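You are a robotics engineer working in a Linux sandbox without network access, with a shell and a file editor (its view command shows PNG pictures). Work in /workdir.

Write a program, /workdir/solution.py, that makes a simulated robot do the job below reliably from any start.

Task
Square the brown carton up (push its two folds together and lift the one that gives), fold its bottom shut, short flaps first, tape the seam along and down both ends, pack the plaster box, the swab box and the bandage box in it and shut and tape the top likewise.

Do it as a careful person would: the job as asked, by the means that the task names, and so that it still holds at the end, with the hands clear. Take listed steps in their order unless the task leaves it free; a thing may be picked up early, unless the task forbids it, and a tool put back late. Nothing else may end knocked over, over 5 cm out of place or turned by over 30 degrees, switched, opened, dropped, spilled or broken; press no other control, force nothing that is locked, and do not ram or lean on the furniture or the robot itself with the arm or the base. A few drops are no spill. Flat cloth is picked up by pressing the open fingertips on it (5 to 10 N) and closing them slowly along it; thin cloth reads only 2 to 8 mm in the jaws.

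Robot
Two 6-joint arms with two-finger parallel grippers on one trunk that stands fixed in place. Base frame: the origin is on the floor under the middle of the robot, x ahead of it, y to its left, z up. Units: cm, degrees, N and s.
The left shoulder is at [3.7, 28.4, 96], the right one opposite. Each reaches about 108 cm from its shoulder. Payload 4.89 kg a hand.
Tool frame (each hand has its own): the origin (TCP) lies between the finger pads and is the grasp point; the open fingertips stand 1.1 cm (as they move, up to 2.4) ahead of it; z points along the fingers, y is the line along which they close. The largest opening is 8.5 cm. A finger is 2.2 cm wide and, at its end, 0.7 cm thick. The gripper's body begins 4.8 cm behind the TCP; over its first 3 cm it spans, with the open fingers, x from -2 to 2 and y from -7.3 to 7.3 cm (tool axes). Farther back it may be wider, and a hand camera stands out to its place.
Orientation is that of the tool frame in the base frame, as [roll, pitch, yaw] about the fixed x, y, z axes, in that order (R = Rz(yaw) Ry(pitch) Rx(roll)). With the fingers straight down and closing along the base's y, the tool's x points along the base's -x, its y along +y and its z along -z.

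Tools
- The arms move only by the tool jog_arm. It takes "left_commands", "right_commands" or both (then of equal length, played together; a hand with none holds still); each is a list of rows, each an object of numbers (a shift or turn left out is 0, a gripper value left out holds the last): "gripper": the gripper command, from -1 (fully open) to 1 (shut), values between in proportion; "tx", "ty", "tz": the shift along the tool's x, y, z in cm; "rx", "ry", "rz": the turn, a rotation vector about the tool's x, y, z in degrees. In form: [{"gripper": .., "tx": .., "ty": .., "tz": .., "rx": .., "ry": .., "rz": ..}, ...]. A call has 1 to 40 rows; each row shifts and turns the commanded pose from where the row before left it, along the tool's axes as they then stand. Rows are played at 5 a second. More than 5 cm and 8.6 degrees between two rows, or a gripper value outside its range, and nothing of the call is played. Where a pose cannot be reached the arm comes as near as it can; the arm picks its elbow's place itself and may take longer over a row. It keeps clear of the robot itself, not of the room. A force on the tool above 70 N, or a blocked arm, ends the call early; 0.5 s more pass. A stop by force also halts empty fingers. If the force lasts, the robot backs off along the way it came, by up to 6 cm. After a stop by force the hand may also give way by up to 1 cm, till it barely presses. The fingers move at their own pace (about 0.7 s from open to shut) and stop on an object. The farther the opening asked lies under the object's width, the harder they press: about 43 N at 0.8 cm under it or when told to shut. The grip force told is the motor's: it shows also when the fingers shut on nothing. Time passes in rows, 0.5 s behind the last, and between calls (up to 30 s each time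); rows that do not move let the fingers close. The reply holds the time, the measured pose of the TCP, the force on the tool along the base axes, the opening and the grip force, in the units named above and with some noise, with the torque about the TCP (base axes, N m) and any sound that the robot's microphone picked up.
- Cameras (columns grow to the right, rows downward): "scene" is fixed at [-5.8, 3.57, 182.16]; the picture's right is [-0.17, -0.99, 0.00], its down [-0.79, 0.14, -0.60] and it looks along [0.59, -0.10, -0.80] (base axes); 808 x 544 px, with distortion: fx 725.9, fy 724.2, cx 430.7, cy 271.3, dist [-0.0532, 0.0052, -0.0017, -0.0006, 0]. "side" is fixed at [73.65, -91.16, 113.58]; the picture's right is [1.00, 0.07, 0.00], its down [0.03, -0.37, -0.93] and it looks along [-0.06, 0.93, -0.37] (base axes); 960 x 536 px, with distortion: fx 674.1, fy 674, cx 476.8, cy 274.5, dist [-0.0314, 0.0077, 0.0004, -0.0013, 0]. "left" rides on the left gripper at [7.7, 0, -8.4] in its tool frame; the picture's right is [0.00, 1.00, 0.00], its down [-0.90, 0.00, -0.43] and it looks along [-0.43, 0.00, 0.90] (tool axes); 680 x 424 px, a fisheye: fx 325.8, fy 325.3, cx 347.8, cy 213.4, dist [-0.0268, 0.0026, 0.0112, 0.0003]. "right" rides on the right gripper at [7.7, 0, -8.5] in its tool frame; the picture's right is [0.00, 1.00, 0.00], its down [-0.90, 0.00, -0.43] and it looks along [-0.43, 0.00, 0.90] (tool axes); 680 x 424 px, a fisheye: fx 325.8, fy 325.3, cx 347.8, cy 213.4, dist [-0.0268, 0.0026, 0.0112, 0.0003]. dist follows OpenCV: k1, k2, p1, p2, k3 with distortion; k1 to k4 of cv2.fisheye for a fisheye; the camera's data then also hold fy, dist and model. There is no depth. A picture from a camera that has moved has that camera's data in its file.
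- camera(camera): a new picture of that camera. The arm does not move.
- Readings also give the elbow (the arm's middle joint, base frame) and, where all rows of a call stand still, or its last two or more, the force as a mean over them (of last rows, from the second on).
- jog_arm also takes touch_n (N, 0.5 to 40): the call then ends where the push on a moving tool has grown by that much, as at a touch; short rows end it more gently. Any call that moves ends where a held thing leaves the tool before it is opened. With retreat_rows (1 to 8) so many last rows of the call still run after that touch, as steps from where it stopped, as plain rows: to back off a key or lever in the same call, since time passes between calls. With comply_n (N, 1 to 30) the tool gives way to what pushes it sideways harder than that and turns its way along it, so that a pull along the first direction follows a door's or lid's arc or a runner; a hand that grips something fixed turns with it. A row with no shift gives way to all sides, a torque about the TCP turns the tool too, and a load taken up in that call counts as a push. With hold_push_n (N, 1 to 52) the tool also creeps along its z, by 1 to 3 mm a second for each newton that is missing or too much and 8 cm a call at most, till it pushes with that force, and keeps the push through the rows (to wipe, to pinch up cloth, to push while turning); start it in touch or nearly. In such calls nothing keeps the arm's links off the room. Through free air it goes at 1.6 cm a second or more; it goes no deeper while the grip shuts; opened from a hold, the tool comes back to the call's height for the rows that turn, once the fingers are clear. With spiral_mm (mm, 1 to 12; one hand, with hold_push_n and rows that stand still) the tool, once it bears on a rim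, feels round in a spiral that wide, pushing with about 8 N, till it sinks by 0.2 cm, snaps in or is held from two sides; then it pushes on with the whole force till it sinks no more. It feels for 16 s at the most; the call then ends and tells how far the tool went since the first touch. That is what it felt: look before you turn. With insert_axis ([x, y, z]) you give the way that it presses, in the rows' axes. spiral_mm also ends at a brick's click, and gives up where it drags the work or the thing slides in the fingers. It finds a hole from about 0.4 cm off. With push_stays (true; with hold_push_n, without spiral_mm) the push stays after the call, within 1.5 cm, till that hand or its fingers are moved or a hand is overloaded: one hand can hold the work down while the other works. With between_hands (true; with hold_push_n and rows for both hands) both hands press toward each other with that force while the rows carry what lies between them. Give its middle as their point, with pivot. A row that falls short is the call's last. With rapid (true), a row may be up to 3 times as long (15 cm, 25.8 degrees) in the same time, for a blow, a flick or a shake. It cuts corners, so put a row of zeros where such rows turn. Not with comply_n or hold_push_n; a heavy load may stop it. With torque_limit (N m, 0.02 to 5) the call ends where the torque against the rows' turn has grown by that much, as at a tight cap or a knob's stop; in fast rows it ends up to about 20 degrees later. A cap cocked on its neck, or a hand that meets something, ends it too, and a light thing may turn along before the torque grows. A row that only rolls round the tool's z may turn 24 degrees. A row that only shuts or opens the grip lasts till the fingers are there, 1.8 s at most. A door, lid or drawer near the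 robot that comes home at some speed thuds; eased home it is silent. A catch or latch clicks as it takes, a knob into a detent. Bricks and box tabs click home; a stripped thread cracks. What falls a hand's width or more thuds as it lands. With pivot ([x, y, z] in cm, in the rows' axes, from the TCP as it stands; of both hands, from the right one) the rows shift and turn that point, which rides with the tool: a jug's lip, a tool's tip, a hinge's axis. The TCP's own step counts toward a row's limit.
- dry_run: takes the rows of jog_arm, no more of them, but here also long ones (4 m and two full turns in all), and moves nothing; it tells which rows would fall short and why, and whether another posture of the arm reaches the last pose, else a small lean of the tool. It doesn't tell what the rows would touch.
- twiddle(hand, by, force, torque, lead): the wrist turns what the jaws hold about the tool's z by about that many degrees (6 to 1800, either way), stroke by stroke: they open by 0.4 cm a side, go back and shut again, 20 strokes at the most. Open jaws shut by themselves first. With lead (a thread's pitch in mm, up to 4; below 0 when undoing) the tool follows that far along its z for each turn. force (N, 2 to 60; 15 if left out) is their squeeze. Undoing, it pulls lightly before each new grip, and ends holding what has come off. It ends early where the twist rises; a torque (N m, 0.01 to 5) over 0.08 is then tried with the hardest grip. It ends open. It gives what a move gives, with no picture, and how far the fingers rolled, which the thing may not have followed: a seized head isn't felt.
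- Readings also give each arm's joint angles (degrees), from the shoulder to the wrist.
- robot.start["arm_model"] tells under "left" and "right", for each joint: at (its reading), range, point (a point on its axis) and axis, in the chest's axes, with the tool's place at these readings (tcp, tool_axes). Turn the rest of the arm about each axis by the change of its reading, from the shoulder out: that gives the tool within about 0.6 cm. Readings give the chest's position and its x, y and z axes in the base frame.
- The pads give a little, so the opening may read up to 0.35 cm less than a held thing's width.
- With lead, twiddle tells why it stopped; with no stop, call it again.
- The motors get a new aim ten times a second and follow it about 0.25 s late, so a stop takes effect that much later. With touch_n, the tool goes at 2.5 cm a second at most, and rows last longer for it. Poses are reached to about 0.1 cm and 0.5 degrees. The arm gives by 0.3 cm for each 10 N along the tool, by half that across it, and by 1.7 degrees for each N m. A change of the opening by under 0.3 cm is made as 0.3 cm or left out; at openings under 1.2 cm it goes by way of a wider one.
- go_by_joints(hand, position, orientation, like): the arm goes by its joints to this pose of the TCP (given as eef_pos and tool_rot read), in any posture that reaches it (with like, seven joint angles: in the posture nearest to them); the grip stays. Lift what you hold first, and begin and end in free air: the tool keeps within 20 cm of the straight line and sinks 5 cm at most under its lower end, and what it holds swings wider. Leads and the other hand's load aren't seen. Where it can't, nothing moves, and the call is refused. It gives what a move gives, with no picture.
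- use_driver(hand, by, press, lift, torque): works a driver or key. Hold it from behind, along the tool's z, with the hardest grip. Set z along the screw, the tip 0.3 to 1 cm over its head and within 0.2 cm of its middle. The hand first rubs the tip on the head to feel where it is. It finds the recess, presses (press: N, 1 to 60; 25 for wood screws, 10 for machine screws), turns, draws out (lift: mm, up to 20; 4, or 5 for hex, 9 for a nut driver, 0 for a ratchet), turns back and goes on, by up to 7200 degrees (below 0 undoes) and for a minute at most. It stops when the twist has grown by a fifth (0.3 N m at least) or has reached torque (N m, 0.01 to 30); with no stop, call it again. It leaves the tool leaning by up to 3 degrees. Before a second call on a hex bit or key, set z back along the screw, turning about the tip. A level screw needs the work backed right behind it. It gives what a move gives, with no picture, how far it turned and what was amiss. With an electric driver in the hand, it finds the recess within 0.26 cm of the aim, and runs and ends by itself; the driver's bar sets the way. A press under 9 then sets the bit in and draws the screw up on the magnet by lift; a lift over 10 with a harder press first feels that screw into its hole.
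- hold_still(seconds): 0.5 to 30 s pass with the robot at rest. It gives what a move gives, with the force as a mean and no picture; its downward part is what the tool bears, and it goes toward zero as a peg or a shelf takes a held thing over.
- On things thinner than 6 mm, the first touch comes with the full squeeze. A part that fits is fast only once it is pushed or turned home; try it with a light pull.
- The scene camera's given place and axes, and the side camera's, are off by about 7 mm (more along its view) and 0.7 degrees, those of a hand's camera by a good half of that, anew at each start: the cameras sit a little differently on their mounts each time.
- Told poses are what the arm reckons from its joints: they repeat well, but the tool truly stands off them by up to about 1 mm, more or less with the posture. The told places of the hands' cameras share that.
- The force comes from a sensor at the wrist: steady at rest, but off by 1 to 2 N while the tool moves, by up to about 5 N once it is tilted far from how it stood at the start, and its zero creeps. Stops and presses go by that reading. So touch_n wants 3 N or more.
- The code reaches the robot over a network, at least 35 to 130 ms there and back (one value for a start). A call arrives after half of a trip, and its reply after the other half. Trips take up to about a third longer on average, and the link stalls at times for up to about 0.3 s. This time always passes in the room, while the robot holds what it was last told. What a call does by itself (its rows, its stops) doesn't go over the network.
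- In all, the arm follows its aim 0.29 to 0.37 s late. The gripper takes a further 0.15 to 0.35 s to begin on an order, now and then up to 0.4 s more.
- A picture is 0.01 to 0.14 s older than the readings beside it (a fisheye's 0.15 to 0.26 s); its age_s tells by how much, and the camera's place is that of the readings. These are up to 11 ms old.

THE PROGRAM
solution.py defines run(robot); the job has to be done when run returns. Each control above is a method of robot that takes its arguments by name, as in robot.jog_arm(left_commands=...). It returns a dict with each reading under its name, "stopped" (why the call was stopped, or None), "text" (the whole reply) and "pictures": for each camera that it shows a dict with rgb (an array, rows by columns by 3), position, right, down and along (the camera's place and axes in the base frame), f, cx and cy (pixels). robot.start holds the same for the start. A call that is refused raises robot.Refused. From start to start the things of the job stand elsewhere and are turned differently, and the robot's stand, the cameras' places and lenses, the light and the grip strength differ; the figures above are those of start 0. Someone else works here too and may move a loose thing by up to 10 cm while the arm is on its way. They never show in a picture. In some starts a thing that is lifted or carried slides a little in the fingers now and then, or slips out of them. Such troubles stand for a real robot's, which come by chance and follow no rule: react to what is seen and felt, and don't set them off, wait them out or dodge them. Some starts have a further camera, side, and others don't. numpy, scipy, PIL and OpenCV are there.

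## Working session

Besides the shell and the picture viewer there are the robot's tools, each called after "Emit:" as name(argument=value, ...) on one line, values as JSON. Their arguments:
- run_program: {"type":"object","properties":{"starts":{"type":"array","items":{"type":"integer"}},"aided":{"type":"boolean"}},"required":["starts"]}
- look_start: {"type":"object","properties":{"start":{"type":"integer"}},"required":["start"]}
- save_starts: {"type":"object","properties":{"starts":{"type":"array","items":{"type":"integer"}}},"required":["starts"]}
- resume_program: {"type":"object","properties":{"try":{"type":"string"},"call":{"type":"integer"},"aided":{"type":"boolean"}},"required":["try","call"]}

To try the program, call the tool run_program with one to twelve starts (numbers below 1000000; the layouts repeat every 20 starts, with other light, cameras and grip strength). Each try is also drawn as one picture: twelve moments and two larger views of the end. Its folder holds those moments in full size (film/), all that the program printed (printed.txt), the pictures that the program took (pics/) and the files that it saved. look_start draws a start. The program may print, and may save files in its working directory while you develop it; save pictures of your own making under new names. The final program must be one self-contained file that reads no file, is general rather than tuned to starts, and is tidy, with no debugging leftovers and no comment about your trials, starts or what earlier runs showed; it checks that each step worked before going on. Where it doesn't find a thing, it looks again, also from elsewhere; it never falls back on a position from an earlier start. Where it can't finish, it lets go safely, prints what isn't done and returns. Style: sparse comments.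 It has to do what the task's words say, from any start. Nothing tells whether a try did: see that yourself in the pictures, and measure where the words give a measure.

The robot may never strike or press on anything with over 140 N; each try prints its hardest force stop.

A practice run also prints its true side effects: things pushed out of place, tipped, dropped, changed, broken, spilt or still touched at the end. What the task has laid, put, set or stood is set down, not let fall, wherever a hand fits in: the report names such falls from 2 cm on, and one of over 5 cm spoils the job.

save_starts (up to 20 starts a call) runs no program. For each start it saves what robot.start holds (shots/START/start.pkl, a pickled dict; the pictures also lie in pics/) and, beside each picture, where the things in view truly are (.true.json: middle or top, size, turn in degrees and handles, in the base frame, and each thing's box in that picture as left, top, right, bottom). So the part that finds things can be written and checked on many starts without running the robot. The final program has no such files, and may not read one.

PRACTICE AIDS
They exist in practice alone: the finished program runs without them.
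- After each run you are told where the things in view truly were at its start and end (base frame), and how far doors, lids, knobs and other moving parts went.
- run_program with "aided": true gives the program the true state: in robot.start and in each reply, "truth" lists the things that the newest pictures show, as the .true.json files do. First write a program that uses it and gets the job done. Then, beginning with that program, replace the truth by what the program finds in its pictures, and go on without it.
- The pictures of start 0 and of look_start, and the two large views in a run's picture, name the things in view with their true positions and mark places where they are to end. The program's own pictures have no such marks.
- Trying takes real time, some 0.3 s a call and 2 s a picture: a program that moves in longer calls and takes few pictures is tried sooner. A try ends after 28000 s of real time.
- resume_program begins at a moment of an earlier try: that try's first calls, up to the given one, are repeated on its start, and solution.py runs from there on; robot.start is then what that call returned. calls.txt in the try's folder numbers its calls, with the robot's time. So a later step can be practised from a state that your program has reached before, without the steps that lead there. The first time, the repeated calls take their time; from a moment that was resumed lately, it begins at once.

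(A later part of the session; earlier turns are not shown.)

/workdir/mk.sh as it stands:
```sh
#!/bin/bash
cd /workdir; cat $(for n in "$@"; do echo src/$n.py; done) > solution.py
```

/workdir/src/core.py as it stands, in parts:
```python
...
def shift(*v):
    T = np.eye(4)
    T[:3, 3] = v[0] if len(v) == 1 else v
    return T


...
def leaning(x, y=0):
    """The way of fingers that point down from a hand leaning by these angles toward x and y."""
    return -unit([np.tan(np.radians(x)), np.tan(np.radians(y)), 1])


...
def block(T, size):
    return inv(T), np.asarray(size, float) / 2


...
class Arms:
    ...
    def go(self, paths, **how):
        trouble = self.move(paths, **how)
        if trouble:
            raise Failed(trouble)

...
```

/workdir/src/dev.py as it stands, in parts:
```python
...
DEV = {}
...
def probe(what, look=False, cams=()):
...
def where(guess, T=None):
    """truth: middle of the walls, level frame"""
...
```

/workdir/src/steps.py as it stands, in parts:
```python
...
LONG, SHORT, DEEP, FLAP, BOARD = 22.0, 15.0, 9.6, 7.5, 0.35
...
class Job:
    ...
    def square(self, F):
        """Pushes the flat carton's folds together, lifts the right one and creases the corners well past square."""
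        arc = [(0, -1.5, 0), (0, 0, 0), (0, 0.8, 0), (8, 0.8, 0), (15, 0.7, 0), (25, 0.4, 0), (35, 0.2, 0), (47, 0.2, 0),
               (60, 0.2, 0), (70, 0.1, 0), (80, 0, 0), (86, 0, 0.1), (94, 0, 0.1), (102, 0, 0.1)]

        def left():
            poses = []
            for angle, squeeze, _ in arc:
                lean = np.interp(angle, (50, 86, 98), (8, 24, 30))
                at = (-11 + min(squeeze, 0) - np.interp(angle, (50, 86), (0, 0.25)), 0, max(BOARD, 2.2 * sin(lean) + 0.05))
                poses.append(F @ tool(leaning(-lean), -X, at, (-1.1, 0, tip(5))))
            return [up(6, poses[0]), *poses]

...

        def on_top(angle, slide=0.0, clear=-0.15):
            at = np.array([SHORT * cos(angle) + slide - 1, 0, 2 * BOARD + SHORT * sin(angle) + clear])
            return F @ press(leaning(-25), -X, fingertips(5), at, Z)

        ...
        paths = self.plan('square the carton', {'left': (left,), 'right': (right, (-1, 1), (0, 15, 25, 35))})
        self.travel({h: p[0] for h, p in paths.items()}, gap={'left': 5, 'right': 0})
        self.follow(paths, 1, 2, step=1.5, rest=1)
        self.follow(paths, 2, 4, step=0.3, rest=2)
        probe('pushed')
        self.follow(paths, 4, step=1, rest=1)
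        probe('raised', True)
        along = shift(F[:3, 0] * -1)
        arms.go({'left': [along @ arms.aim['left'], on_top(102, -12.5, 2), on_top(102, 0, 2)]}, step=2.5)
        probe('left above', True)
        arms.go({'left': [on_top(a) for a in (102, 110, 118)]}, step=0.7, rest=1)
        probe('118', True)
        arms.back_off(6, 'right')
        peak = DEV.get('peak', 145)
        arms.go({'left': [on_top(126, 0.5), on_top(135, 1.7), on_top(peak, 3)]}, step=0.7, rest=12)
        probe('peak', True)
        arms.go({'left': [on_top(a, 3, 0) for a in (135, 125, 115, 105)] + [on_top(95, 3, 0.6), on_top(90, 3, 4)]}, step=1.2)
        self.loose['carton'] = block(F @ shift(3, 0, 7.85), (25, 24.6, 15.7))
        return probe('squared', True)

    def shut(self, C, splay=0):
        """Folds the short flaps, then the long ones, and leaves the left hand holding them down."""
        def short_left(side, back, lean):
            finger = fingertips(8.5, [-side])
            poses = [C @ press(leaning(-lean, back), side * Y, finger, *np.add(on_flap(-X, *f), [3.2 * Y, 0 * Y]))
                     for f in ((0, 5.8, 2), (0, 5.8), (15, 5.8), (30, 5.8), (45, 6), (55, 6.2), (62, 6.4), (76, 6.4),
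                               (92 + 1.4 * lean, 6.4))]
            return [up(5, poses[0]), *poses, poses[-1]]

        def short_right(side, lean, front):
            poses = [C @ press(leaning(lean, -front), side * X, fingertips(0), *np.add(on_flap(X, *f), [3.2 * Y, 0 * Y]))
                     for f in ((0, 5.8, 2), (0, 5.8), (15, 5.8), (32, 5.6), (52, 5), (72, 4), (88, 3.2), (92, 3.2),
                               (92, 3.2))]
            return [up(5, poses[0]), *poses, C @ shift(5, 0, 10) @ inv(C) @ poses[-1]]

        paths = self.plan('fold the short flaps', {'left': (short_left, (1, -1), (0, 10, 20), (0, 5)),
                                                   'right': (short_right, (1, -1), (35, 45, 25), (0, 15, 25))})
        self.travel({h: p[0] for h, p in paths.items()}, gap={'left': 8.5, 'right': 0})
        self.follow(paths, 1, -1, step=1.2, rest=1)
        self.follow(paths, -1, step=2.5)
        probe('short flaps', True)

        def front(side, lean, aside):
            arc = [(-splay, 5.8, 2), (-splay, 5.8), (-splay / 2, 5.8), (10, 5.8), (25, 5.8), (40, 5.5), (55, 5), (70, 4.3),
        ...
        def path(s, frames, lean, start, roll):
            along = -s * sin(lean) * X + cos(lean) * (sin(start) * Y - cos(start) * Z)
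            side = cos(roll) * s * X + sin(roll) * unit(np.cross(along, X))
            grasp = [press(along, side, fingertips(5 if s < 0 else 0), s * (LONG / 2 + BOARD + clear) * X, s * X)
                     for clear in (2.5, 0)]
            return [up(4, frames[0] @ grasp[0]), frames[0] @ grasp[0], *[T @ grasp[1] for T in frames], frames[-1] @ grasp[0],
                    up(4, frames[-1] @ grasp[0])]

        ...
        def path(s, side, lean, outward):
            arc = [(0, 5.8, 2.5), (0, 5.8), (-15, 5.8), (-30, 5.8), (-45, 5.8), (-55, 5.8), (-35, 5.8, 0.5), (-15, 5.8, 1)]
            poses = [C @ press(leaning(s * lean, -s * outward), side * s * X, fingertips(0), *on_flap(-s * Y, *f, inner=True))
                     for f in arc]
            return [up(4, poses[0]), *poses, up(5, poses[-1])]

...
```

Emit:
run_program(starts=[13], aided=true)

```text
start 13: the program crashed; ended at 33 s after 15 calls; force stops 0; side effects: none; picture: runs/028_start13/film.png
truly, at the start (base frame, cm): brown carton middle [65.0, -7.1, 72.2], turned -45.0 degrees; plaster box middle [42.1, 6.0, 73.6], turned -45.0 degrees; brown carton inside top [62.0, -10.1, 79.8], turned -45.0 degrees; swab box middle [48.8, 12.7, 73.9], turned -45.0 degrees; bandage box middle [58.8, 17.6, 73.8], turned 11.0 degrees; brown carton back bottom flap middle [69.5, -23.8, 73.1], turned to 0.0 degrees (shut 90.0, open 0.0); brown carton right bottom flap middle [72.3, -26.0, 72.4], turned to -0.0 degrees (shut 90.0, open 0.0); brown carton back wall middle [75.6, -17.7, 73.1], turned to 178.0 degrees (shut 90.0, open 0.0); brown carton right wall middle [78.1, -20.2, 72.4], turned to 2.0 degrees (shut 90.0, open 0.0); brown carton front bottom flap middle [58.9,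 -13.2, 72.2], turned to 0.0 degrees (shut 90.0, open 0.0); brown carton right top flap middle [83.9, -14.3, 72.4], turned to -0.0 degrees (shut 90.0, open 0.0); brown carton back top flap middle [81.7, -11.6, 73.1], turned to 0.0 degrees (shut 90.0, open 0.0); brown carton left bottom flap middle [56.7, -10.4, 72.8], turned to 0.0 degrees (shut 90.0, open 0.0); red tape gun middle [96.5, -32.9, 74.9], turned 45.0 degrees; brown carton left wall middle [62.5, -4.6, 72.8], turned to 2.0 degrees (shut 90.0, open 0.0); brown carton front top flap middle [71.1, -1.0, 72.2], turned to 0.0 degrees (shut 90.0, open 0.0)
truly, at the end (base frame, cm): brown carton middle [58.6, -0.9, 72.2], turned -45.0 degrees; plaster box middle [42.1, 6.0, 73.6], turned -45.0 degrees; brown carton inside top [55.6, -3.9, 79.8], turned -45.0 degrees; swab box middle [48.8, 12.7, 73.9], turned -45.0 degrees; bandage box middle [58.6, 18.0, 73.8], turned 10.0 degrees; brown carton back wall middle [66.8, -9.2, 81.9], turned to 141.4 degrees (shut 90.0, open 0.0); brown carton back top flap middle [72.9, -3.1, 81.9], turned to 0.1 degrees (shut 90.0, open 0.0); brown carton back bottom flap middle [60.7, -15.3, 81.9], turned to 0.1 degrees (shut 90.0, open 0.0); brown carton right wall middle [70.5, -13.0, 76.9], turned to 38.6 degrees (shut 90.0, open 0.0); brown carton right top flap middle [76.4, -7.1, 76.9], turned to -0.0 degrees (shut 90.0, open 0.0); brown carton right bottom flap middle [64.7, -18.8, 76.9], turned to -0.0 degrees (shut 90.0, open 0.0); brown carton left wall middle [54.9, 2.8, 77.2], turned to 38.6 degrees (shut 90.0, open 0.0); brown carton left top flap middle [60.7, 8.6, 77.2], turned to 0.2 degrees (shut 90.0, open 0.0); brown carton left bottom flap middle [49.0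, -3.0, 77.2], turned to 0.0 degrees (shut 90.0, open 0.0); brown carton front top flap middle [64.7, 5.2, 72.2], turned to 0.0 degrees (shut 90.0, open 0.0); brown carton front bottom flap middle [52.4, -7.0, 72.2], turned to 0.0 degrees (shut 90.0, open 0.0)
truly, parts that move: brown carton back bottom flap turns from 90 (shut) to 0 (open) degrees: 0 at the start, 0 to 0.1 on the way, 0.1 at the end; brown carton right bottom flap turns from 90 (shut) to 0 (open) degrees: -0 at the start, -0 to -0 on the way, -0 at the end; brown carton back wall turns from 90 (shut) to 0 (open) degrees: 178 at the start, 76 to 178 on the way, 141.4 at the end; brown carton right wall turns from 90 (shut) to 0 (open) degrees: 2 at the start, 2 to 104 on the way, 38.6 at the end; brown carton front bottom flap turns from 90 (shut) to 0 (open) degrees: 0 at the start, 0 to 0 on the way, 0 at the end; brown carton right top flap turns from 90 (shut) to 0 (open) degrees: -0 at the start, -0 to -0 on the way, -0 at the end; brown carton back top flap turns from 90 (shut) to 0 (open) degrees: 0 at the start, 0 to 0.1 on the way, 0.1 at the end; brown carton left bottom flap turns from 90 (shut) to 0 (open) degrees: 0 at the start, 0 to 0 on the way, 0 at the end
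 2 49 59 78 62 40]
    STATE backB=0 backT=0 backW=76 frontB=0 frontT=0 leftB=0 leftT=0 leftW=104 rightB=-0 rightT=-0 rightW=104
     brown carton [-0.  -0.   0.7] yaw 0.0 tilt 3
[left above] t=18.6  []
    l [-4.05 -0.04 19.71] e [ 0.05 -0.04 -0.05] F [-1.6  0.4  0.7] T [-0.06 -0.13 -0.01] g 5.05 [ 26  29  98 151  82 -17]
    r [10.34 -0.05 16.16] e [ 0.04 -0.05  0.08] F [2.1 0.7 2. ] T [-0.08  0.01 -0.02] g 0.0 [ 2 49 60 79 62 40]
    STATE backB=0 backT=0 backW=115 frontB=0 frontT=0 leftB=0 leftT=0 leftW=65 rightB=-0 rightT=-0 rightW=65
     brown carton [-8.49 -0.14  0.2 ] yaw 0.0 tilt 0
[118] t=21.7  []
    l [-8.    0.02 16.12] e [ 0.03  0.02 -0.06] F [-0.4  0.7  1.2] T [-0.07 -0.03 -0.02] g 5.05 [ 25  28 107 158  82 -18]
    r [10.34 -0.04 16.16] e [ 0.03 -0.04  0.08] F [2.1 0.6 1.5] T [-0.09  0.02 -0.02] g 0.0 [ 2 49 60 79 62 40]
    STATE backB=0 backT=0 backW=120 frontB=0 frontT=0 leftB=0 leftT=0 leftW=60 rightB=-0 rightT=-0 rightW=60
     brown carton [-8.91 -0.14  0.2 ] yaw 0.0 tilt 0
[peak] t=27.9  []
    l [-10.26  -0.01  11.46] e [ 0.01 -0.01 -0.08] F [-0.9  0.6  0.8] T [-0.08 -0.04  0.  ] g 5.05 [ 24  31 112 166  81 -19]
    r [14.09 -0.06 20.73] e [-0.09 -0.04 -0.03] F [1.1 0.4 1.2] T [-0.08 -0.05 -0.06] g 0.0 [ 0 50 49 69 63 38]
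    STATE backB=0 backT=0 backW=141 frontB=0 frontT=0 leftB=0 leftT=0 leftW=39 rightB=-0 rightT=-0 rightW=39
     brown carton [-8.91 -0.14  0.2 ] yaw 0.0 tilt 0
[squared] t=32.6  []
    l [ 2.05 -0.07 22.03] e [ 0.03 -0.07 -0.05] F [-0.8  0.1  0.9] T [ 0.   -0.03  0.  ] g 5.05 [ 28  34  85 144  83 -15]
    r [14.09 -0.06 20.73] e [-0.1  -0.03 -0.03] F [1.1 0.4 1.3] T [-0.06 -0.07 -0.06] g 0.0 [ 0 50 49 69 63 38]
    STATE backB=0 backT=0 backW=141 frontB=0 frontT=0 leftB=0 leftT=0 leftW=39 rightB=-0 rightT=-0 rightW=39
     brown carton [-8.91 -0.14  0.2 ] yaw 0.0 tilt 0
carton off by [-6.04 -0.21 -2.8 ] -0.4
Traceback (most recent call last):
  File "solution.py", line 730, in run
    job.quarter_turn(where(F @ shift(3, 0, SHORT / 2 + BOARD)), TALL, P)
                     ~~~~~^^^^^^^^^^^^^^^^^^^^^^^^^^^^^^^^^^^^
  File "solution.py", line 720, in where
    if norm(D[:3, 3]) > 5: raise Failed('carton astray')
                           ^^^^^^^^^^^^^^^^^^^^^^^^^^^^^
<run_path>.Failed: carton astray
```

```bash
cd /workdir; python3 - <<'E'
s=open('src/steps.py').read()
s=s.replace("(80, 0, 0), (86, 0, 0.1), (94, 0, 0.1), (102, 0, 0.1)]","(80, 0, 0.05), (88, 0, 0.25)]")
s=s.replace("clear=-0.15):","clear=-0.3):")
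s=s.replace("on_top(102, -12.5, 2), on_top(102, 0, 2)]","on_top(88, -15, 2), on_top(88, 0, 2)]")
s=s.replace("""        arms.go({'left': [on_top(a) for a in (102, 110, 118)]}, step=0.7, rest=1)
""","""        arms.go({'left': on_top(88)}, step=0.6, rest=2)
        probe('left on')
        arms.go({'left': [on_top(a) for a in (95, 102, 110, 118)]}, step=0.7, rest=1)
""")
s=s.replace("lean = np.interp(angle, (50, 86, 98), (8, 24, 30))","lean = np.interp(angle, (50, 86), (8, 24))")
open('src/steps.py','w').write(s)
E
./mk.sh core steps dev t1
```

```text
(no output)
```

Emit:
run_program(starts=[13], aided=true)

```text
start 13: the program crashed; ended at 161 s after 66 calls; force stops 0; side effects: none; picture: runs/029_start13/film.png
truly, at the start (base frame, cm): brown carton middle [65.0, -7.1, 72.2], turned -45.0 degrees; plaster box middle [42.1, 6.0, 73.6], turned -45.0 degrees; brown carton inside top [62.0, -10.1, 79.8], turned -45.0 degrees; swab box middle [48.8, 12.7, 73.9], turned -45.0 degrees; bandage box middle [58.8, 17.6, 73.8], turned 11.0 degrees; brown carton back bottom flap middle [69.5, -23.8, 73.1], turned to 0.0 degrees (shut 90.0, open 0.0); brown carton right bottom flap middle [72.3, -26.0, 72.4], turned to -0.0 degrees (shut 90.0, open 0.0); brown carton back wall middle [75.6, -17.7, 73.1], turned to 178.0 degrees (shut 90.0, open 0.0); brown carton right wall middle [78.1, -20.2, 72.4], turned to 2.0 degrees (shut 90.0, open 0.0); brown carton front bottom flap middle [58.9, -13.2, 72.2], turned to 0.0 degrees (shut 90.0, open 0.0); brown carton right top flap middle [83.9, -14.3, 72.4], turned to -0.0 degrees (shut 90.0, open 0.0); brown carton back top flap middle [81.7, -11.6, 73.1], turned to 0.0 degrees (shut 90.0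, open 0.0); brown carton left bottom flap middle [56.7, -10.4, 72.8], turned to 0.0 degrees (shut 90.0, open 0.0); red tape gun middle [96.5, -32.9, 74.9], turned 45.0 degrees; brown carton left wall middle [62.5, -4.6, 72.8], turned to 2.0 degrees (shut 90.0, open 0.0); brown carton front top flap middle [71.1, -1.0, 72.2], turned to 0.0 degrees (shut 90.0, open 0.0)
truly, at the end (base frame, cm): brown carton middle [58.4, -6.6, 84.4], turned -14.0 degrees; plaster box middle [40.8, 6.4, 73.6], turned -44.0 degrees; brown carton inside top [60.2, 0.9, 88.6], turned -14.0 degrees; swab box middle [46.3, 14.3, 73.9], turned -49.0 degrees; bandage box middle [58.8, 17.6, 73.8], turned 11.0 degrees; brown carton back bottom flap middle [62.9, 8.8, 93.0], turned to -10.3 degrees (shut 90.0, open 0.0); brown carton right bottom flap middle [69.7, -1.4, 92.2], turned to 28.6 degrees (shut 90.0, open 0.0); brown carton front bottom flap middle [58.4, -6.7, 93.0], turned to -1.4 degrees (shut 90.0, open 0.0); brown carton left bottom flap middle [53.3, 2.4, 89.5], turned to 79.1 degrees (shut 90.0, open 0.0); brown carton back wall middle [62.7, 8.1, 84.4], turned to 92.8 degrees (shut 90.0, open 0.0); brown carton right wall middle [71.4, -1.9, 84.4], turned to 87.2 degrees (shut 90.0, open 0.0); red tape gun middle [96.8, -32.7, 74.9], turned 45.0 degrees; brown carton left wall middle [49.7, 3.4, 84.4], turned to 87.2 degrees (shut 90.0, open 0.0); brown carton back top flap middle [62.7, 8.1, 75.8], turned to 0.7 degrees (shut 90.0, open 0.0); brown carton right top flap middle [71.4, -1.9, 76.2], turned to 1.2 degrees (shut 90.0, open 0.0); brown carton front top flap middle [58.4, -6.6, 75.8], turned to 0.6 degrees (shut 90.0, open 0.0)
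truly, parts that move: brown carton back bottom flap turns from 90 (shut) to 0 (open) degrees: 0 at the start, -23.6 to 1 on the way, -10.3 at the end; brown carton right bottom flap turns from 90 (shut) to 0 (open) degrees: -0 at the start, -0 to 87.2 on the way, 28.6 at the end; brown carton back wall turns from 90 (shut) to 0 (open) degrees: 178 at the start, 45 to 178 on the way, 92.8 at the end; brown carton right wall turns from 90 (shut) to 0 (open) degrees: 2 at the start, 2 to 135.1 on the way, 87.2 at the end; brown carton front bottom flap turns from 90 (shut) to 0 (open) degrees: 0 at the start, -2.2 to 3.9 on the way, -1.4 at the end; brown carton right top flap turns from 90 (shut) to 0 (open) degrees: -0 at the start, -0 to 1.2 on the way, 1.2 at the end; brown carton back top flap turns from 90 (shut) to 0 (open) degrees: 0 at the start, -0.5 to 7.7 on the way, 0.7 at the end; brown carton left bottom flap turns from 90 (shut) to 0 (open) degrees: 0 at the start, 0 to 144.9 on the way, 79.1 at the end
0.2  3.4] T [-0.15  0.02 -0.01] g 8.51 [ 27  30 106 169  79 -15]
    r [ 4.14  5.47 38.75] e [ 0.02  0.02 -0.17] F [4.  2.4 4.9] T [-0.34 -0.04  0.37] g 2.21 [  2  23  94 150  35 116]
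plan hold the carton from behind 0.55 {'left': (1, 45, -5, 0), 'right': ()}
[edge [-11.31   0.12   0.95]] t=133.1  []
    l [-8.66  4.42 18.75] e [0.12 0.03 0.44] F [-0.8 -1.1 12.9] T [ 1.24 -0.04 -0.07] g 8.51 [ 10  30  98 126  47 -95]
    r [-18.29  -8.65  36.59] e [ 0.17  0.19 -0.32] F [2.6 2.5 0.5] T [-0.2   0.1   0.35] g 2.21 [ 17   3 134 195  52 121]
[far -11.66 [-10.7    0.15   0.95]] t=140.4  []
    l [-8.62  4.38 18.79] e [ 0.16 -0.01  0.48] F [ 0.8 -1.6  4.4] T [ 0.38  0.01 -0.01] g 8.51 [ 10  30  97 125  47 -95]
    r [-21.7  -10.87  33.54] e [-0.38 -0.21  0.89] F [-8.  -2.1 21.1] T [ 0.18 -1.03  0.37] g 2.28 [ 23   9 141 218  61 115]
[down [-10.26   0.18  -5.25]] t=143.3  []
    l [-8.65  4.29 18.66] e [ 0.13 -0.1   0.35] F [ 0.6 -4.8  2.1] T [ 0.53  0.04 -0.05] g 8.48 [ 10  30  97 125  47 -95]
    r [-21.64 -10.78  27.04] e [-0.33 -0.13  0.79] F [-5.4  2.6 22.6] T [ 0.4  -1.83  0.56] g 2.84 [ 23  23 142 234  61 114]
[cut [-10.66  -0.2   -7.  ]] t=145.2  []
    l [-8.64  4.4  18.78] e [0.14 0.01 0.47] F [-4.  -4.   4.7] T [ 0.66 -0.34  0.32] g 8.51 [ 10  30  98 126  47 -94]
    r [-18.41  -8.85  28.21] e [ 0.13  0.05 -0.19] F [ 5.4  4.4 -1.4] T [-0.08 -0.36  0.14] g 2.24 [ 18  16 139 215  54 120]
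[taped] t=161.1  []
    l [-8.65  4.44 24.67] e [0.06 0.03 0.02] F [-1.2 -0.1  0.5] T [ 0.07 -0.08  0.13] g 8.51 [ 10  26  94 117  46 -95]
    r [42.16 -5.98 12.98] e [-0.06 -0.01 -0.05] F [0.2 0.6 1. ] T [-0.12  0.06 -0.01] g 5.05 [-16  49  72 138  64 -57]
    STATE backB=-10 backT=1 backW=93 frontB=-1 frontT=1 leftB=79 leftW=87 rightB=29 rightT=1 rightW=87
     brown carton [-5.02 -4.31 12.4 ] yaw 31.0 tilt 90
     red tape gun [40.59  4.38  2.9 ] yaw 90.0 tilt 0
carton off by [-8.7  4.4  0.1] 31.3
Traceback (most recent call last):
  File "solution.py", line 738, in run
    job.quarter_turn(where(up(TALL, P)), SHORT / 2 + BOARD, P)
                     ~~~~~^^^^^^^^^^^^^
  File "solution.py", line 722, in where
    if norm(D[:3, 3]) > 5: raise Failed('carton astray')
                           ^^^^^^^^^^^^^^^^^^^^^^^^^^^^^
<run_path>.Failed: carton astray
```

```bash
cd /workdir; sed -n 2,62p runs/029_start13/printed.txt | cut -c1-170; cat runs/029_start13/calls.txt | head -36 | cut -c1-100
```

```text
[pushed] t=8.0  []
    l [-12.66  -0.01   2.27] e [-0.27 -0.01 -0.03] F [-8.8  0.4  1.7] T [-0.01  0.11  0.01] g 5.05 [ 26  39 105 151  87 -19]
    r [27.32 -0.04  2.98] e [ 0.33 -0.04  0.13] F [11.   0.6  0.8] T [-0.08 -0.07  0.  ] g 0.0 [ -2  62  52 101  78  42]
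[raised] t=14.1  []
    l [-13.14  -0.03   2.41] e [-0.02 -0.03 -0.02] F [-1.3  0.5 -1.2] T [-0.04  0.11 -0.01] g 5.05 [ 23  40 116 178  81 -20]
    r [13.94 -0.02 16.78] e [ 0.1  -0.02  0.38] F [4.3 0.2 8.2] T [-0.11  0.22  0.02] g 0.0 [ 1 50 56 79 64 40]
    STATE backB=0 backT=0 backW=91 frontB=0 frontT=0 leftB=0 leftT=0 leftW=89 rightB=-0 rightT=-0 rightW=89
     brown carton [-0.14  0.    0.5 ] yaw 0.0 tilt 2
[left above] t=18.0  []
    l [-0.36 -0.08 20.08] e [ 0.1  -0.08  0.01] F [-0.8 -0.   0.3] T [-0.01 -0.06  0.02] g 5.05 [ 27  33  90 147  83 -16]
    r [13.92 -0.02 16.78] e [ 0.08 -0.02  0.38] F [3.5 0.8 7.9] T [-0.15  0.25  0.03] g 0.0 [ 1 50 56 79 64 40]
    STATE backB=0 backT=0 backW=93 frontB=0 frontT=0 leftB=0 leftT=0 leftW=87 rightB=-0 rightT=-0 rightW=87
     brown carton [-0.14  0.    0.2 ] yaw 0.0 tilt 0
[left on] t=20.1  []
    l [-0.36 -0.05 18.04] e [ 0.1  -0.05  0.27] F [-1.1  0.5  6.9] T [-0.11  0.03 -0.01] g 5.05 [ 27  34  92 150  83 -16]
    r [13.94 -0.01 16.78] e [ 0.1  -0.01  0.38] F [4.3 0.6 7.4] T [-0.11  0.14  0.01] g 0.0 [ 1 50 56 79 64 40]
[118] t=23.4  []
    l [-8.   -0.01 16.38] e [ 0.02 -0.01  0.35] F [-3.5 -1.   8.3] T [-0.17  0.04 -0.05] g 5.08 [ 25  28 106 158  82 -18]
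    r [13.82 -0.03 16.47] e [-0.02 -0.03  0.07] F [2.  1.  1.8] T [-0.13  0.04  0.03] g 0.0 [ 1 50 56 79 65 40]
    STATE backB=0 backT=0 backW=63 frontB=0 frontT=0 leftB=0 leftT=0 leftW=117 rightB=-0 rightT=-0 rightW=117
     brown carton [-0.14  0.    0.2 ] yaw 0.0 tilt 0
[peak] t=29.7  []
    l [-10.1   -0.04  13.48] e [ 0.17 -0.04  2.09] F [-5.8 -1.3 46.2] T [-0.27  0.16  0.05] g 5.25 [ 24  29 111 165  81 -19]
    r [17.31 -0.07 21.39] e [-0.05 -0.02  0.08] F [1.3 1.3 0.8] T [-0.17  0.04  0.02] g 0.0 [-1 52 45 70 65 38]
    STATE backB=0 backT=0 backW=45 frontB=0 frontT=0 leftB=-0 leftT=-0 leftW=135 rightB=-0 rightT=-0 rightW=135
     brown carton [2.05 0.07 0.5 ] yaw 0.0 tilt 2
[squared] t=35.1  []
    l [ 2.   -0.01 22.12] e [-0.01 -0.01  0.04] F [-1.3  0.3  0.3] T [-0.04 -0.12  0.  ] g 5.02 [ 28  34  85 143  83 -16]
    r [17.34  0.   21.31] e [-0.02  0.05 -0.  ] F [1.6 0.9 1.2] T [-0.14  0.04  0.  ] g 0.0 [-1 52 45 70 65 38]
    STATE backB=0 backT=0 backW=92 frontB=0 frontT=0 leftB=-0 leftT=-0 leftW=88 rightB=-0 rightT=-0 rightW=88
     brown carton [3.39 0.42 0.2 ] yaw 0.0 tilt 0
carton off by [0.64 0.39 0.05] 0.2
plan turn the carton over 1.0 {'left': (35, 55, 0), 'right': (38, 20, 25)}
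push 0 0.6702982034589933
push 0.20732670658980015 3.3588520291798742
push 0.3549077726080252 6.25819846796856
push 0.4380589177642794 7.813379524379908
[turned] t=57.0  []
    l [-13.19  -1.44  13.35] e [-0.17 -0.08  0.04] F [-7.2  0.3  4.2] T [0.13 0.06 0.06] g 5.05 [ 11  30 120 168  44 -16]
    r [13.84 -2.67 13.57] e [0.4  0.03 0.1 ] F [8.6 0.2 3.4] T [-0.17 -0.07  0.01] g 0.0 [  -4   43   78  100   53 -123]
[stood] t=58.8  []
    l [-15.96  -1.35  17.24] e [ 0.01  0.01 -0.07] F [-1.6 -0.3  2.2] T [0.19 0.04 0.14] g 5.02 [  9  22 124 162  44 -18]
    r [16.41 -2.62 17.41] e [ 0.04  0.08 -0.06] F [1.8 1.3 0.8] T [-0.18  0.09  0.08] g 0.0 [  -6   42   72   92   53 -124]
    STATE backB=0 backT=0 backW=90 frontB=0 frontT=0 leftB=-0 leftT=-0 leftW=90 rightB=-0 rightT=-0 rightW=90
     brown carton [ 0.07 -9.83 12.4 ] yaw 0.0 tilt 90
carton off by [ 0.11 -0.09  0.1 ] -0.2
plan fold the short flaps 1.0 {'left': (1, 10, 5), 'right': (1, 45, 15)}
[short flaps] t=73.1  []
    l [ 0.1   0.72 18.11] e [0.01 0.01 0.28] F [-2.3  0.1  5. ] T [ 0.11 -0.01  0.04] g 8.55 [  26   41   71  113   79 -110]
    r [13.9   0.66 29.62] e [0.09 0.04 0.02] F [2.5 1.3 1.1] T [-0.18  0.1   0.09] g 0.0 [  -2   44   51   66   52 -153]
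    STATE backB=-2 backT=-0 backW=93 frontB=-1 frontT=0 leftB=96 leftT=-0 leftW=87 rightB=83 rightT=-0 rightW=87
     brown carton [  0.49 -10.11  12.4 ] yaw -1.0 tilt 90
plan fold the front flap 1.0 {'right': (-1, 35, 10), 'left': None}
[front flap] t=82.5  []
    l [ 0.14  0.72 18.09] e [0.05 0.01 0.26] F [-0.3 -0.   3.8] T [0.18 0.01 0.07] g 8.55 [  26   41   71  113   79 -110]
    r [ 3.86 -6.69 19.91] e [-0.05 -0.09  0.1 ] F [ 0.4 -1.3  2.3] T [-0.11  0.05  0.02] g 0.0 [  2  19 117 157  60 -34]
    STATE backB=1 backT=6 backW=93 frontB=2 frontT=-1 leftB=94 leftT=-0 leftW=87 rightB=47 rightT=-0 rightW=87
     brown carton [ 2.47 -4.45 12.4 ] yaw 8.0 tilt 90
plan fold the back flap 1.0 {'left': (-1, 35), 'right': None}
[shut] t=93.8  []
    l [-4.14 -2.08 18.17] e [ 0.01 -0.01  0.09] F [-0.7  1.3  4.8] T [-0.28 -0.04 -0.01] g 8.51 [ 27  30 106 170  79 -15]
1 3.5 s jog_arm
2 5.2 s jog_arm
3 8.0 s jog_arm
4 14.1 s jog_arm
5 14.2 s camera
6 18.0 s jog_arm
7 18.1 s camera
8 20.1 s jog_arm
9 23.4 s jog_arm
10 23.6 s camera
11 24.7 s jog_arm
12 29.7 s jog_arm
13 29.8 s camera
14 31.5 s jog_arm
15 35.1 s jog_arm
16 35.2 s camera
17 35.3 s camera
18 42.0 s jog_arm
19 43.2 s jog_arm
20 44.7 s jog_arm
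21 46.1 s jog_arm
22 47.4 s jog_arm
23 48.8 s jog_arm
24 55.3 s jog_arm
25 57.0 s jog_arm
26 58.8 s jog_arm
27 58.9 s camera
28 59.0 s camera
29 66.2 s jog_arm
30 71.4 s jog_arm
31 73.1 s jog_arm
32 73.2 s camera
33 77.8 s jog_arm
34 82.5 s jog_arm
35 82.7 s camera
36 84.2 s jog_arm
```

```bash
cd /workdir
ls runs/029_start13/pics | grep png | tr '\n' ' '; python3 - <<'E'
import cv2,numpy as np
ims=[cv2.resize(cv2.imread(f'/workdir/runs/029_start13/pics/{n}_side.png')[120:420,260:620],None,fx=1.5,fy=1.5,interpolation=cv2.INTER_CUBIC) for n in ('032','035')]
cv2.imwrite('/workdir/v/a.png',np.hstack(ims))
E
grep -n -i "short flap\|def shut" -A22 src/t3.py | head -60
```

```text
000_left.png 000_right.png 000_scene.png 000_side.png 007_side.png 009_side.png 013_side.png 017_side.png 021_side.png 022_side.png 035_side.png 036_side.png 042_side.png 046_side.png 053_side.png 054_side.png 086_side.png 087_side.png [ WARN:0@0.007] global loadsave.cpp:275 findDecoder imread_('/workdir/runs/029_start13/pics/032_side.png'): can't open/read file: check file path/integrity
Traceback (most recent call last):
  File "<stdin>", line 2, in <module>
TypeError: 'NoneType' object is not subscriptable
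```

View /workdir/v/a.png

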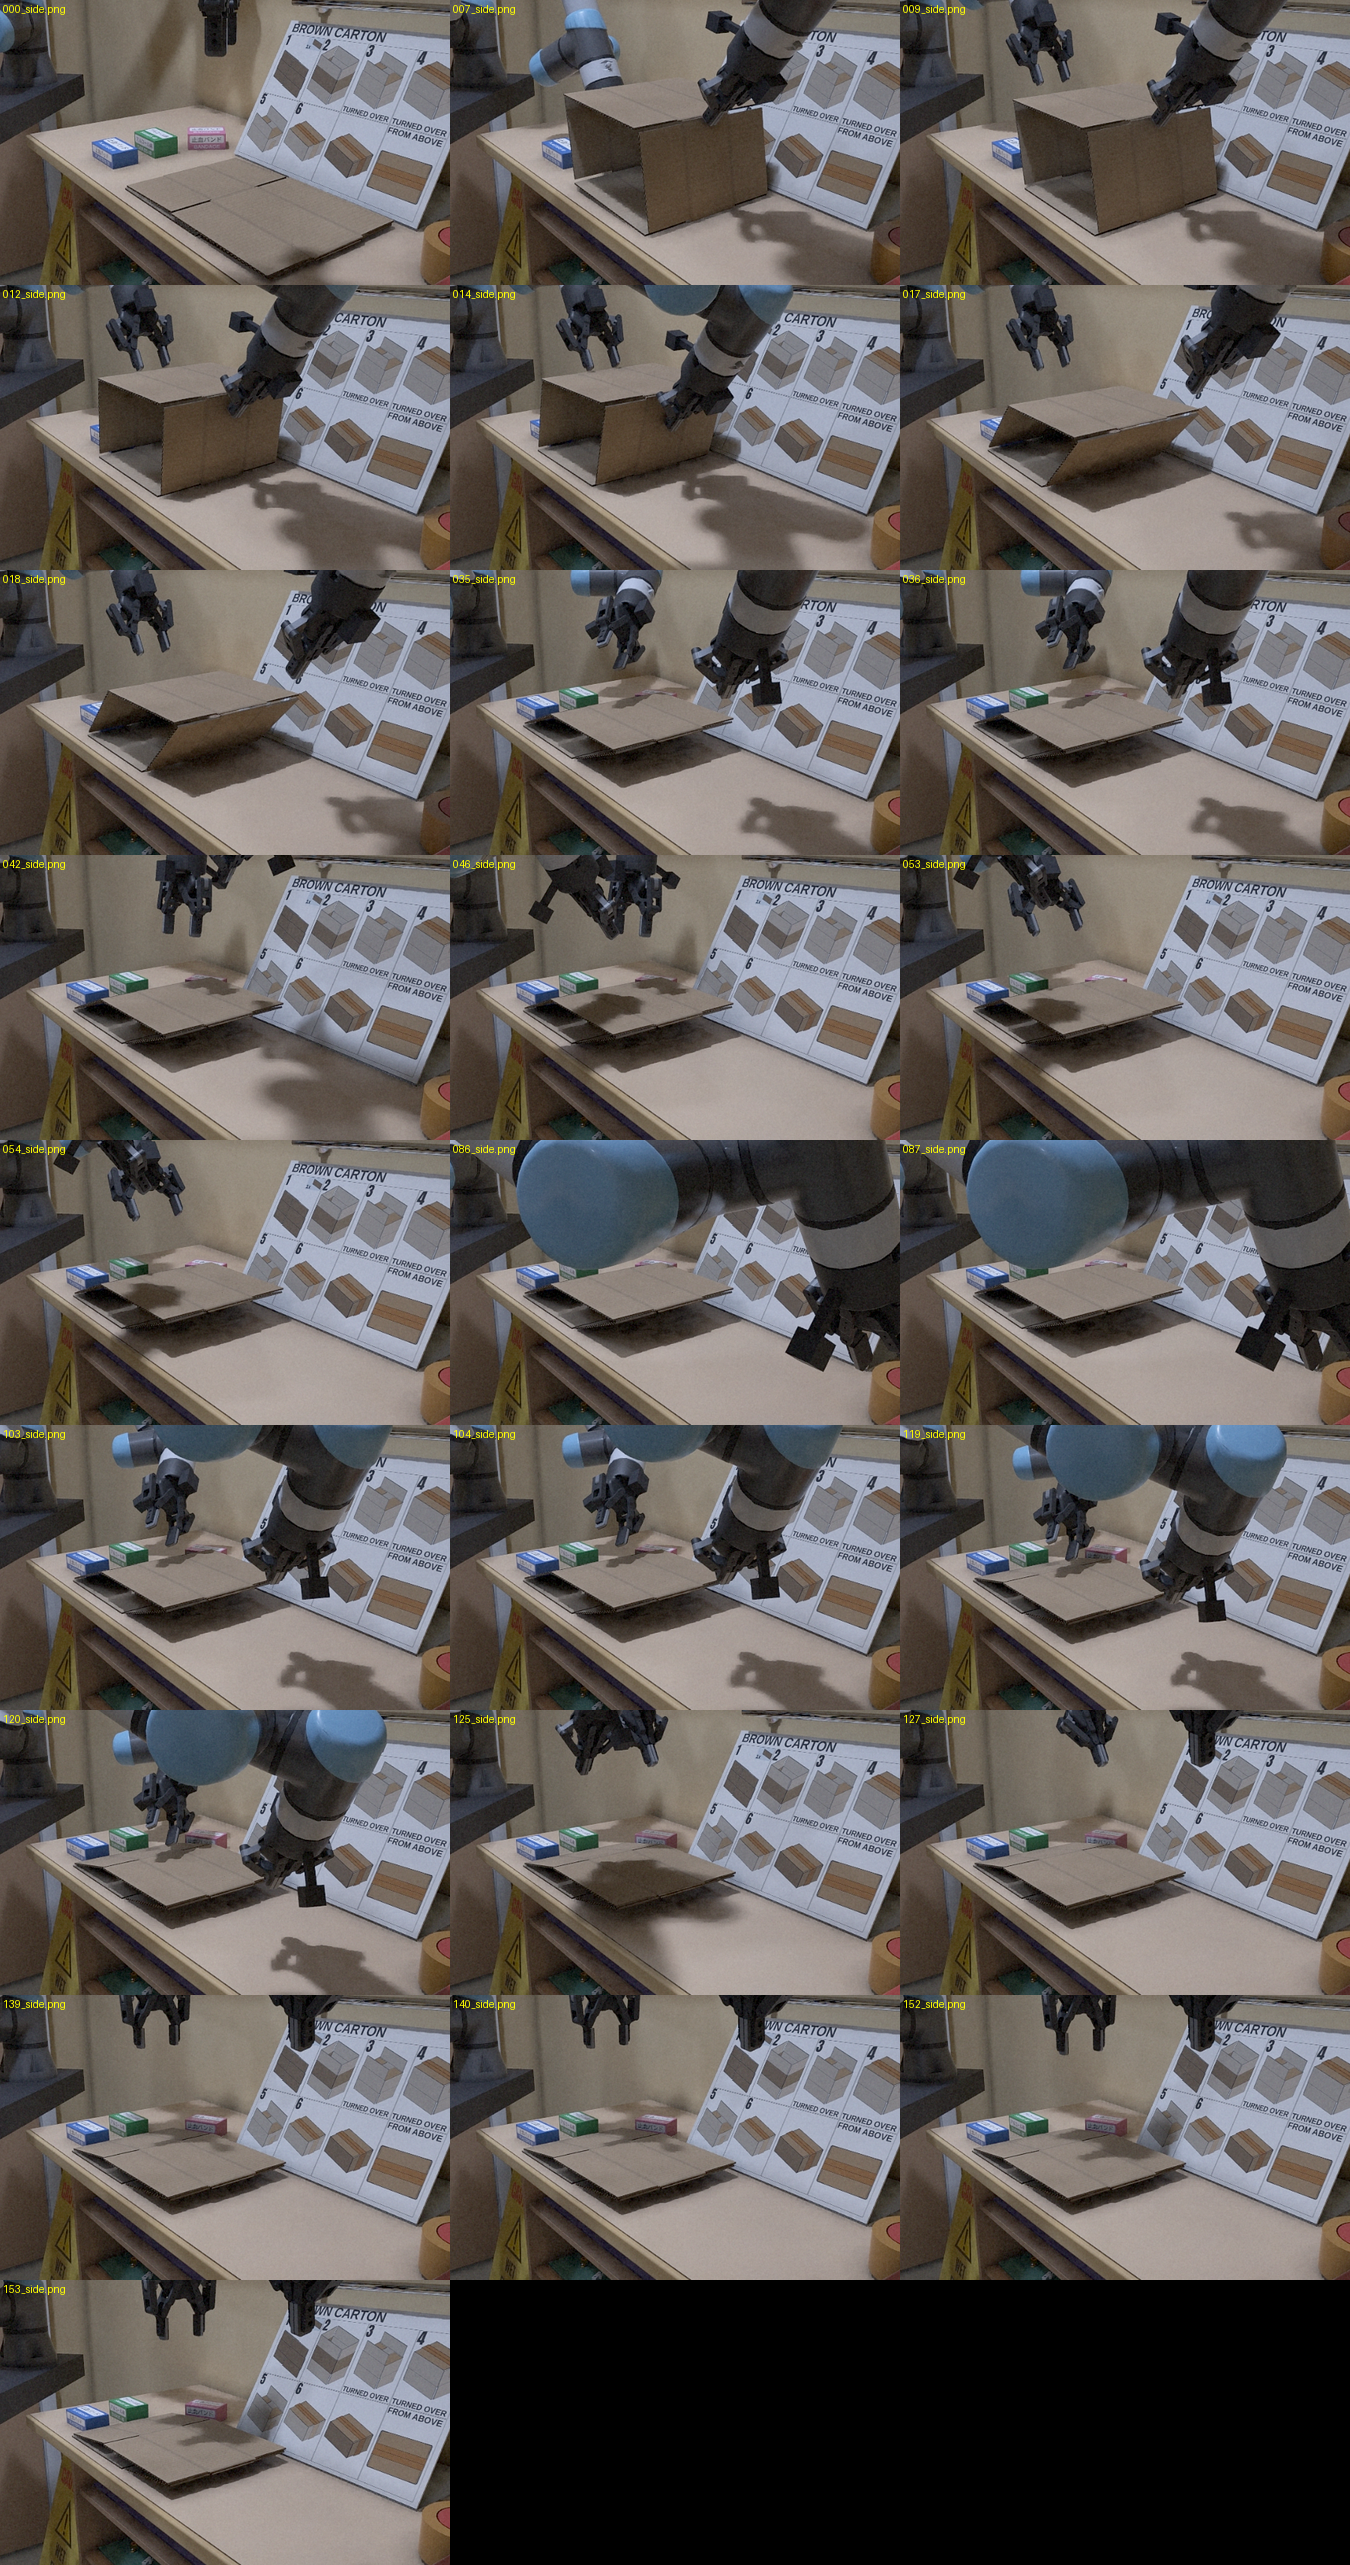

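```bash
cd /workdir; cat > dev/pick.py <<'E'
"""python3 dev/pick.py RUN 'n1_cam n2_cam' x0 y0 x1 y1 scale cols"""
import sys,glob,cv2,numpy as np,os
r=glob.glob(f'/workdir/runs/{sys.argv[1]}*')[0]; x0,y0,x1,y1=map(int,sys.argv[3:7]); s=float(sys.argv[7]); cols=int(sys.argv[8])
if os.path.exists('/workdir/v/a.png'): os.remove('/workdir/v/a.png')
ims=[]
for n in sys.argv[2].split():
    im=cv2.resize(cv2.imread(f'{r}/pics/{n}.png')[y0:y1,x0:x1],None,fx=s,fy=s,interpolation=cv2.INTER_CUBIC); cv2.putText(im,n,(3,12),0,.45,(0,255,255),1); ims.append(im)
while len(ims)%cols: ims.append(ims[0]*0)
cv2.imwrite('/workdir/v/a.png',np.vstack([np.hstack(ims[i:i+cols]) for i in range(0,len(ims),cols)]))
E
python3 dev/pick.py 029 '042_side 046_side' 280 40 640 400 1.5 2
```

```text
(no output)
```

View /workdir/v/a.png

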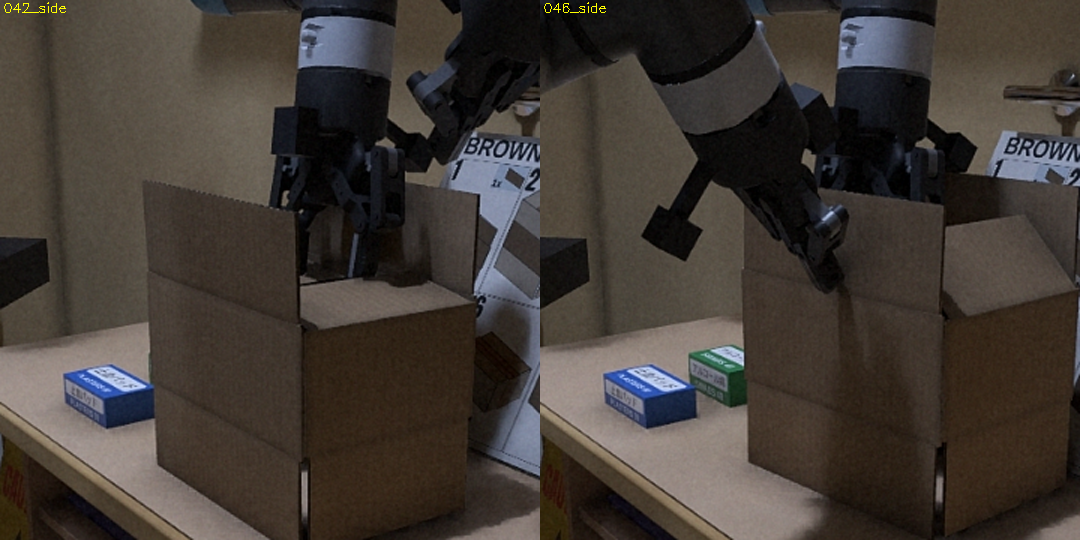

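```bash
cd /workdir; python3 - <<'E'
s=open('src/steps.py').read()
s=s.replace("""        peak = DEV.get('peak', 145)
        arms.go({'left': [on_top(126, 0.5), on_top(135, 1.7), on_top(peak, 3)]}, step=0.7, rest=12)
""","""        arms.go({'left': [on_top(126), on_top(133)]}, step=0.7, rest=22)
""")
s=s.replace("[on_top(a, 3, 0) for a in (135, 125, 115, 105)] + [on_top(95, 3, 0.6), on_top(90, 3, 4)]","[on_top(a, 0, 0) for a in (125, 115, 105)] + [on_top(95, 0, 0.6), on_top(90, 0, 4)]")
s=s.replace("block(F @ shift(3, 0, 7.85)","block(F @ shift(0, 0, 7.85)")
s=s.replace("def short_left(side, back, lean):","def short_left(side, back):").replace("leaning(-lean, back), side * Y, finger","leaning(0, back), side * Y, finger").replace("(92 + 1.4 * lean, 6.4))]","(103, 6.1))]").replace("(short_left, (1, -1), (0, 10, 20), (0, 5))","(short_left, (1, -1), (0, 10, 20))")
open('src/steps.py','w').write(s)
t=open('src/t1.py').read().replace("where(F @ shift(3, 0, SHORT / 2 + BOARD))","where(F @ shift(0, 0, SHORT / 2 + BOARD))")
open('src/t1.py','w').write(t)
E
python3 dev/sim.py core,steps,dev,t1 13 | cut -c1-600; ./mk.sh core steps dev t1
```

```text
13 rows 1509 ease 1.42@1098 1.74@281 room 0.7 5.1 apart 5.0@1165 | plan square the carton 0.63 {(), (-1, 0)} | plan turn the carton over 1.0 {(45, 45, 0), (38, 20, 25)} | plan fold the short flaps 1.0 {(1, 20), (1, 45, 15)} | plan fold the front flap 1.0 {(-1, 35, 10), None} | plan fold the back flap 1.0 {(-1, 35), None} | plan take the gun 1.0 {(), None} | plan hold the carton from behind 0.28 {(1, 40, -3, 0), ()} | plan turn the carton over 1.0 {(45, 55, 0), (38, 20, 25)} | plan turn the carton over 0.88 {(35, 55, 0), (38, 20, 25)} | plan open the flaps out 1.0 {(1, 30, 0), (1, 30, 0)} | pla
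left jumps [] roll -157.0 -1.0
right jumps [] roll -154.0 148.0
```

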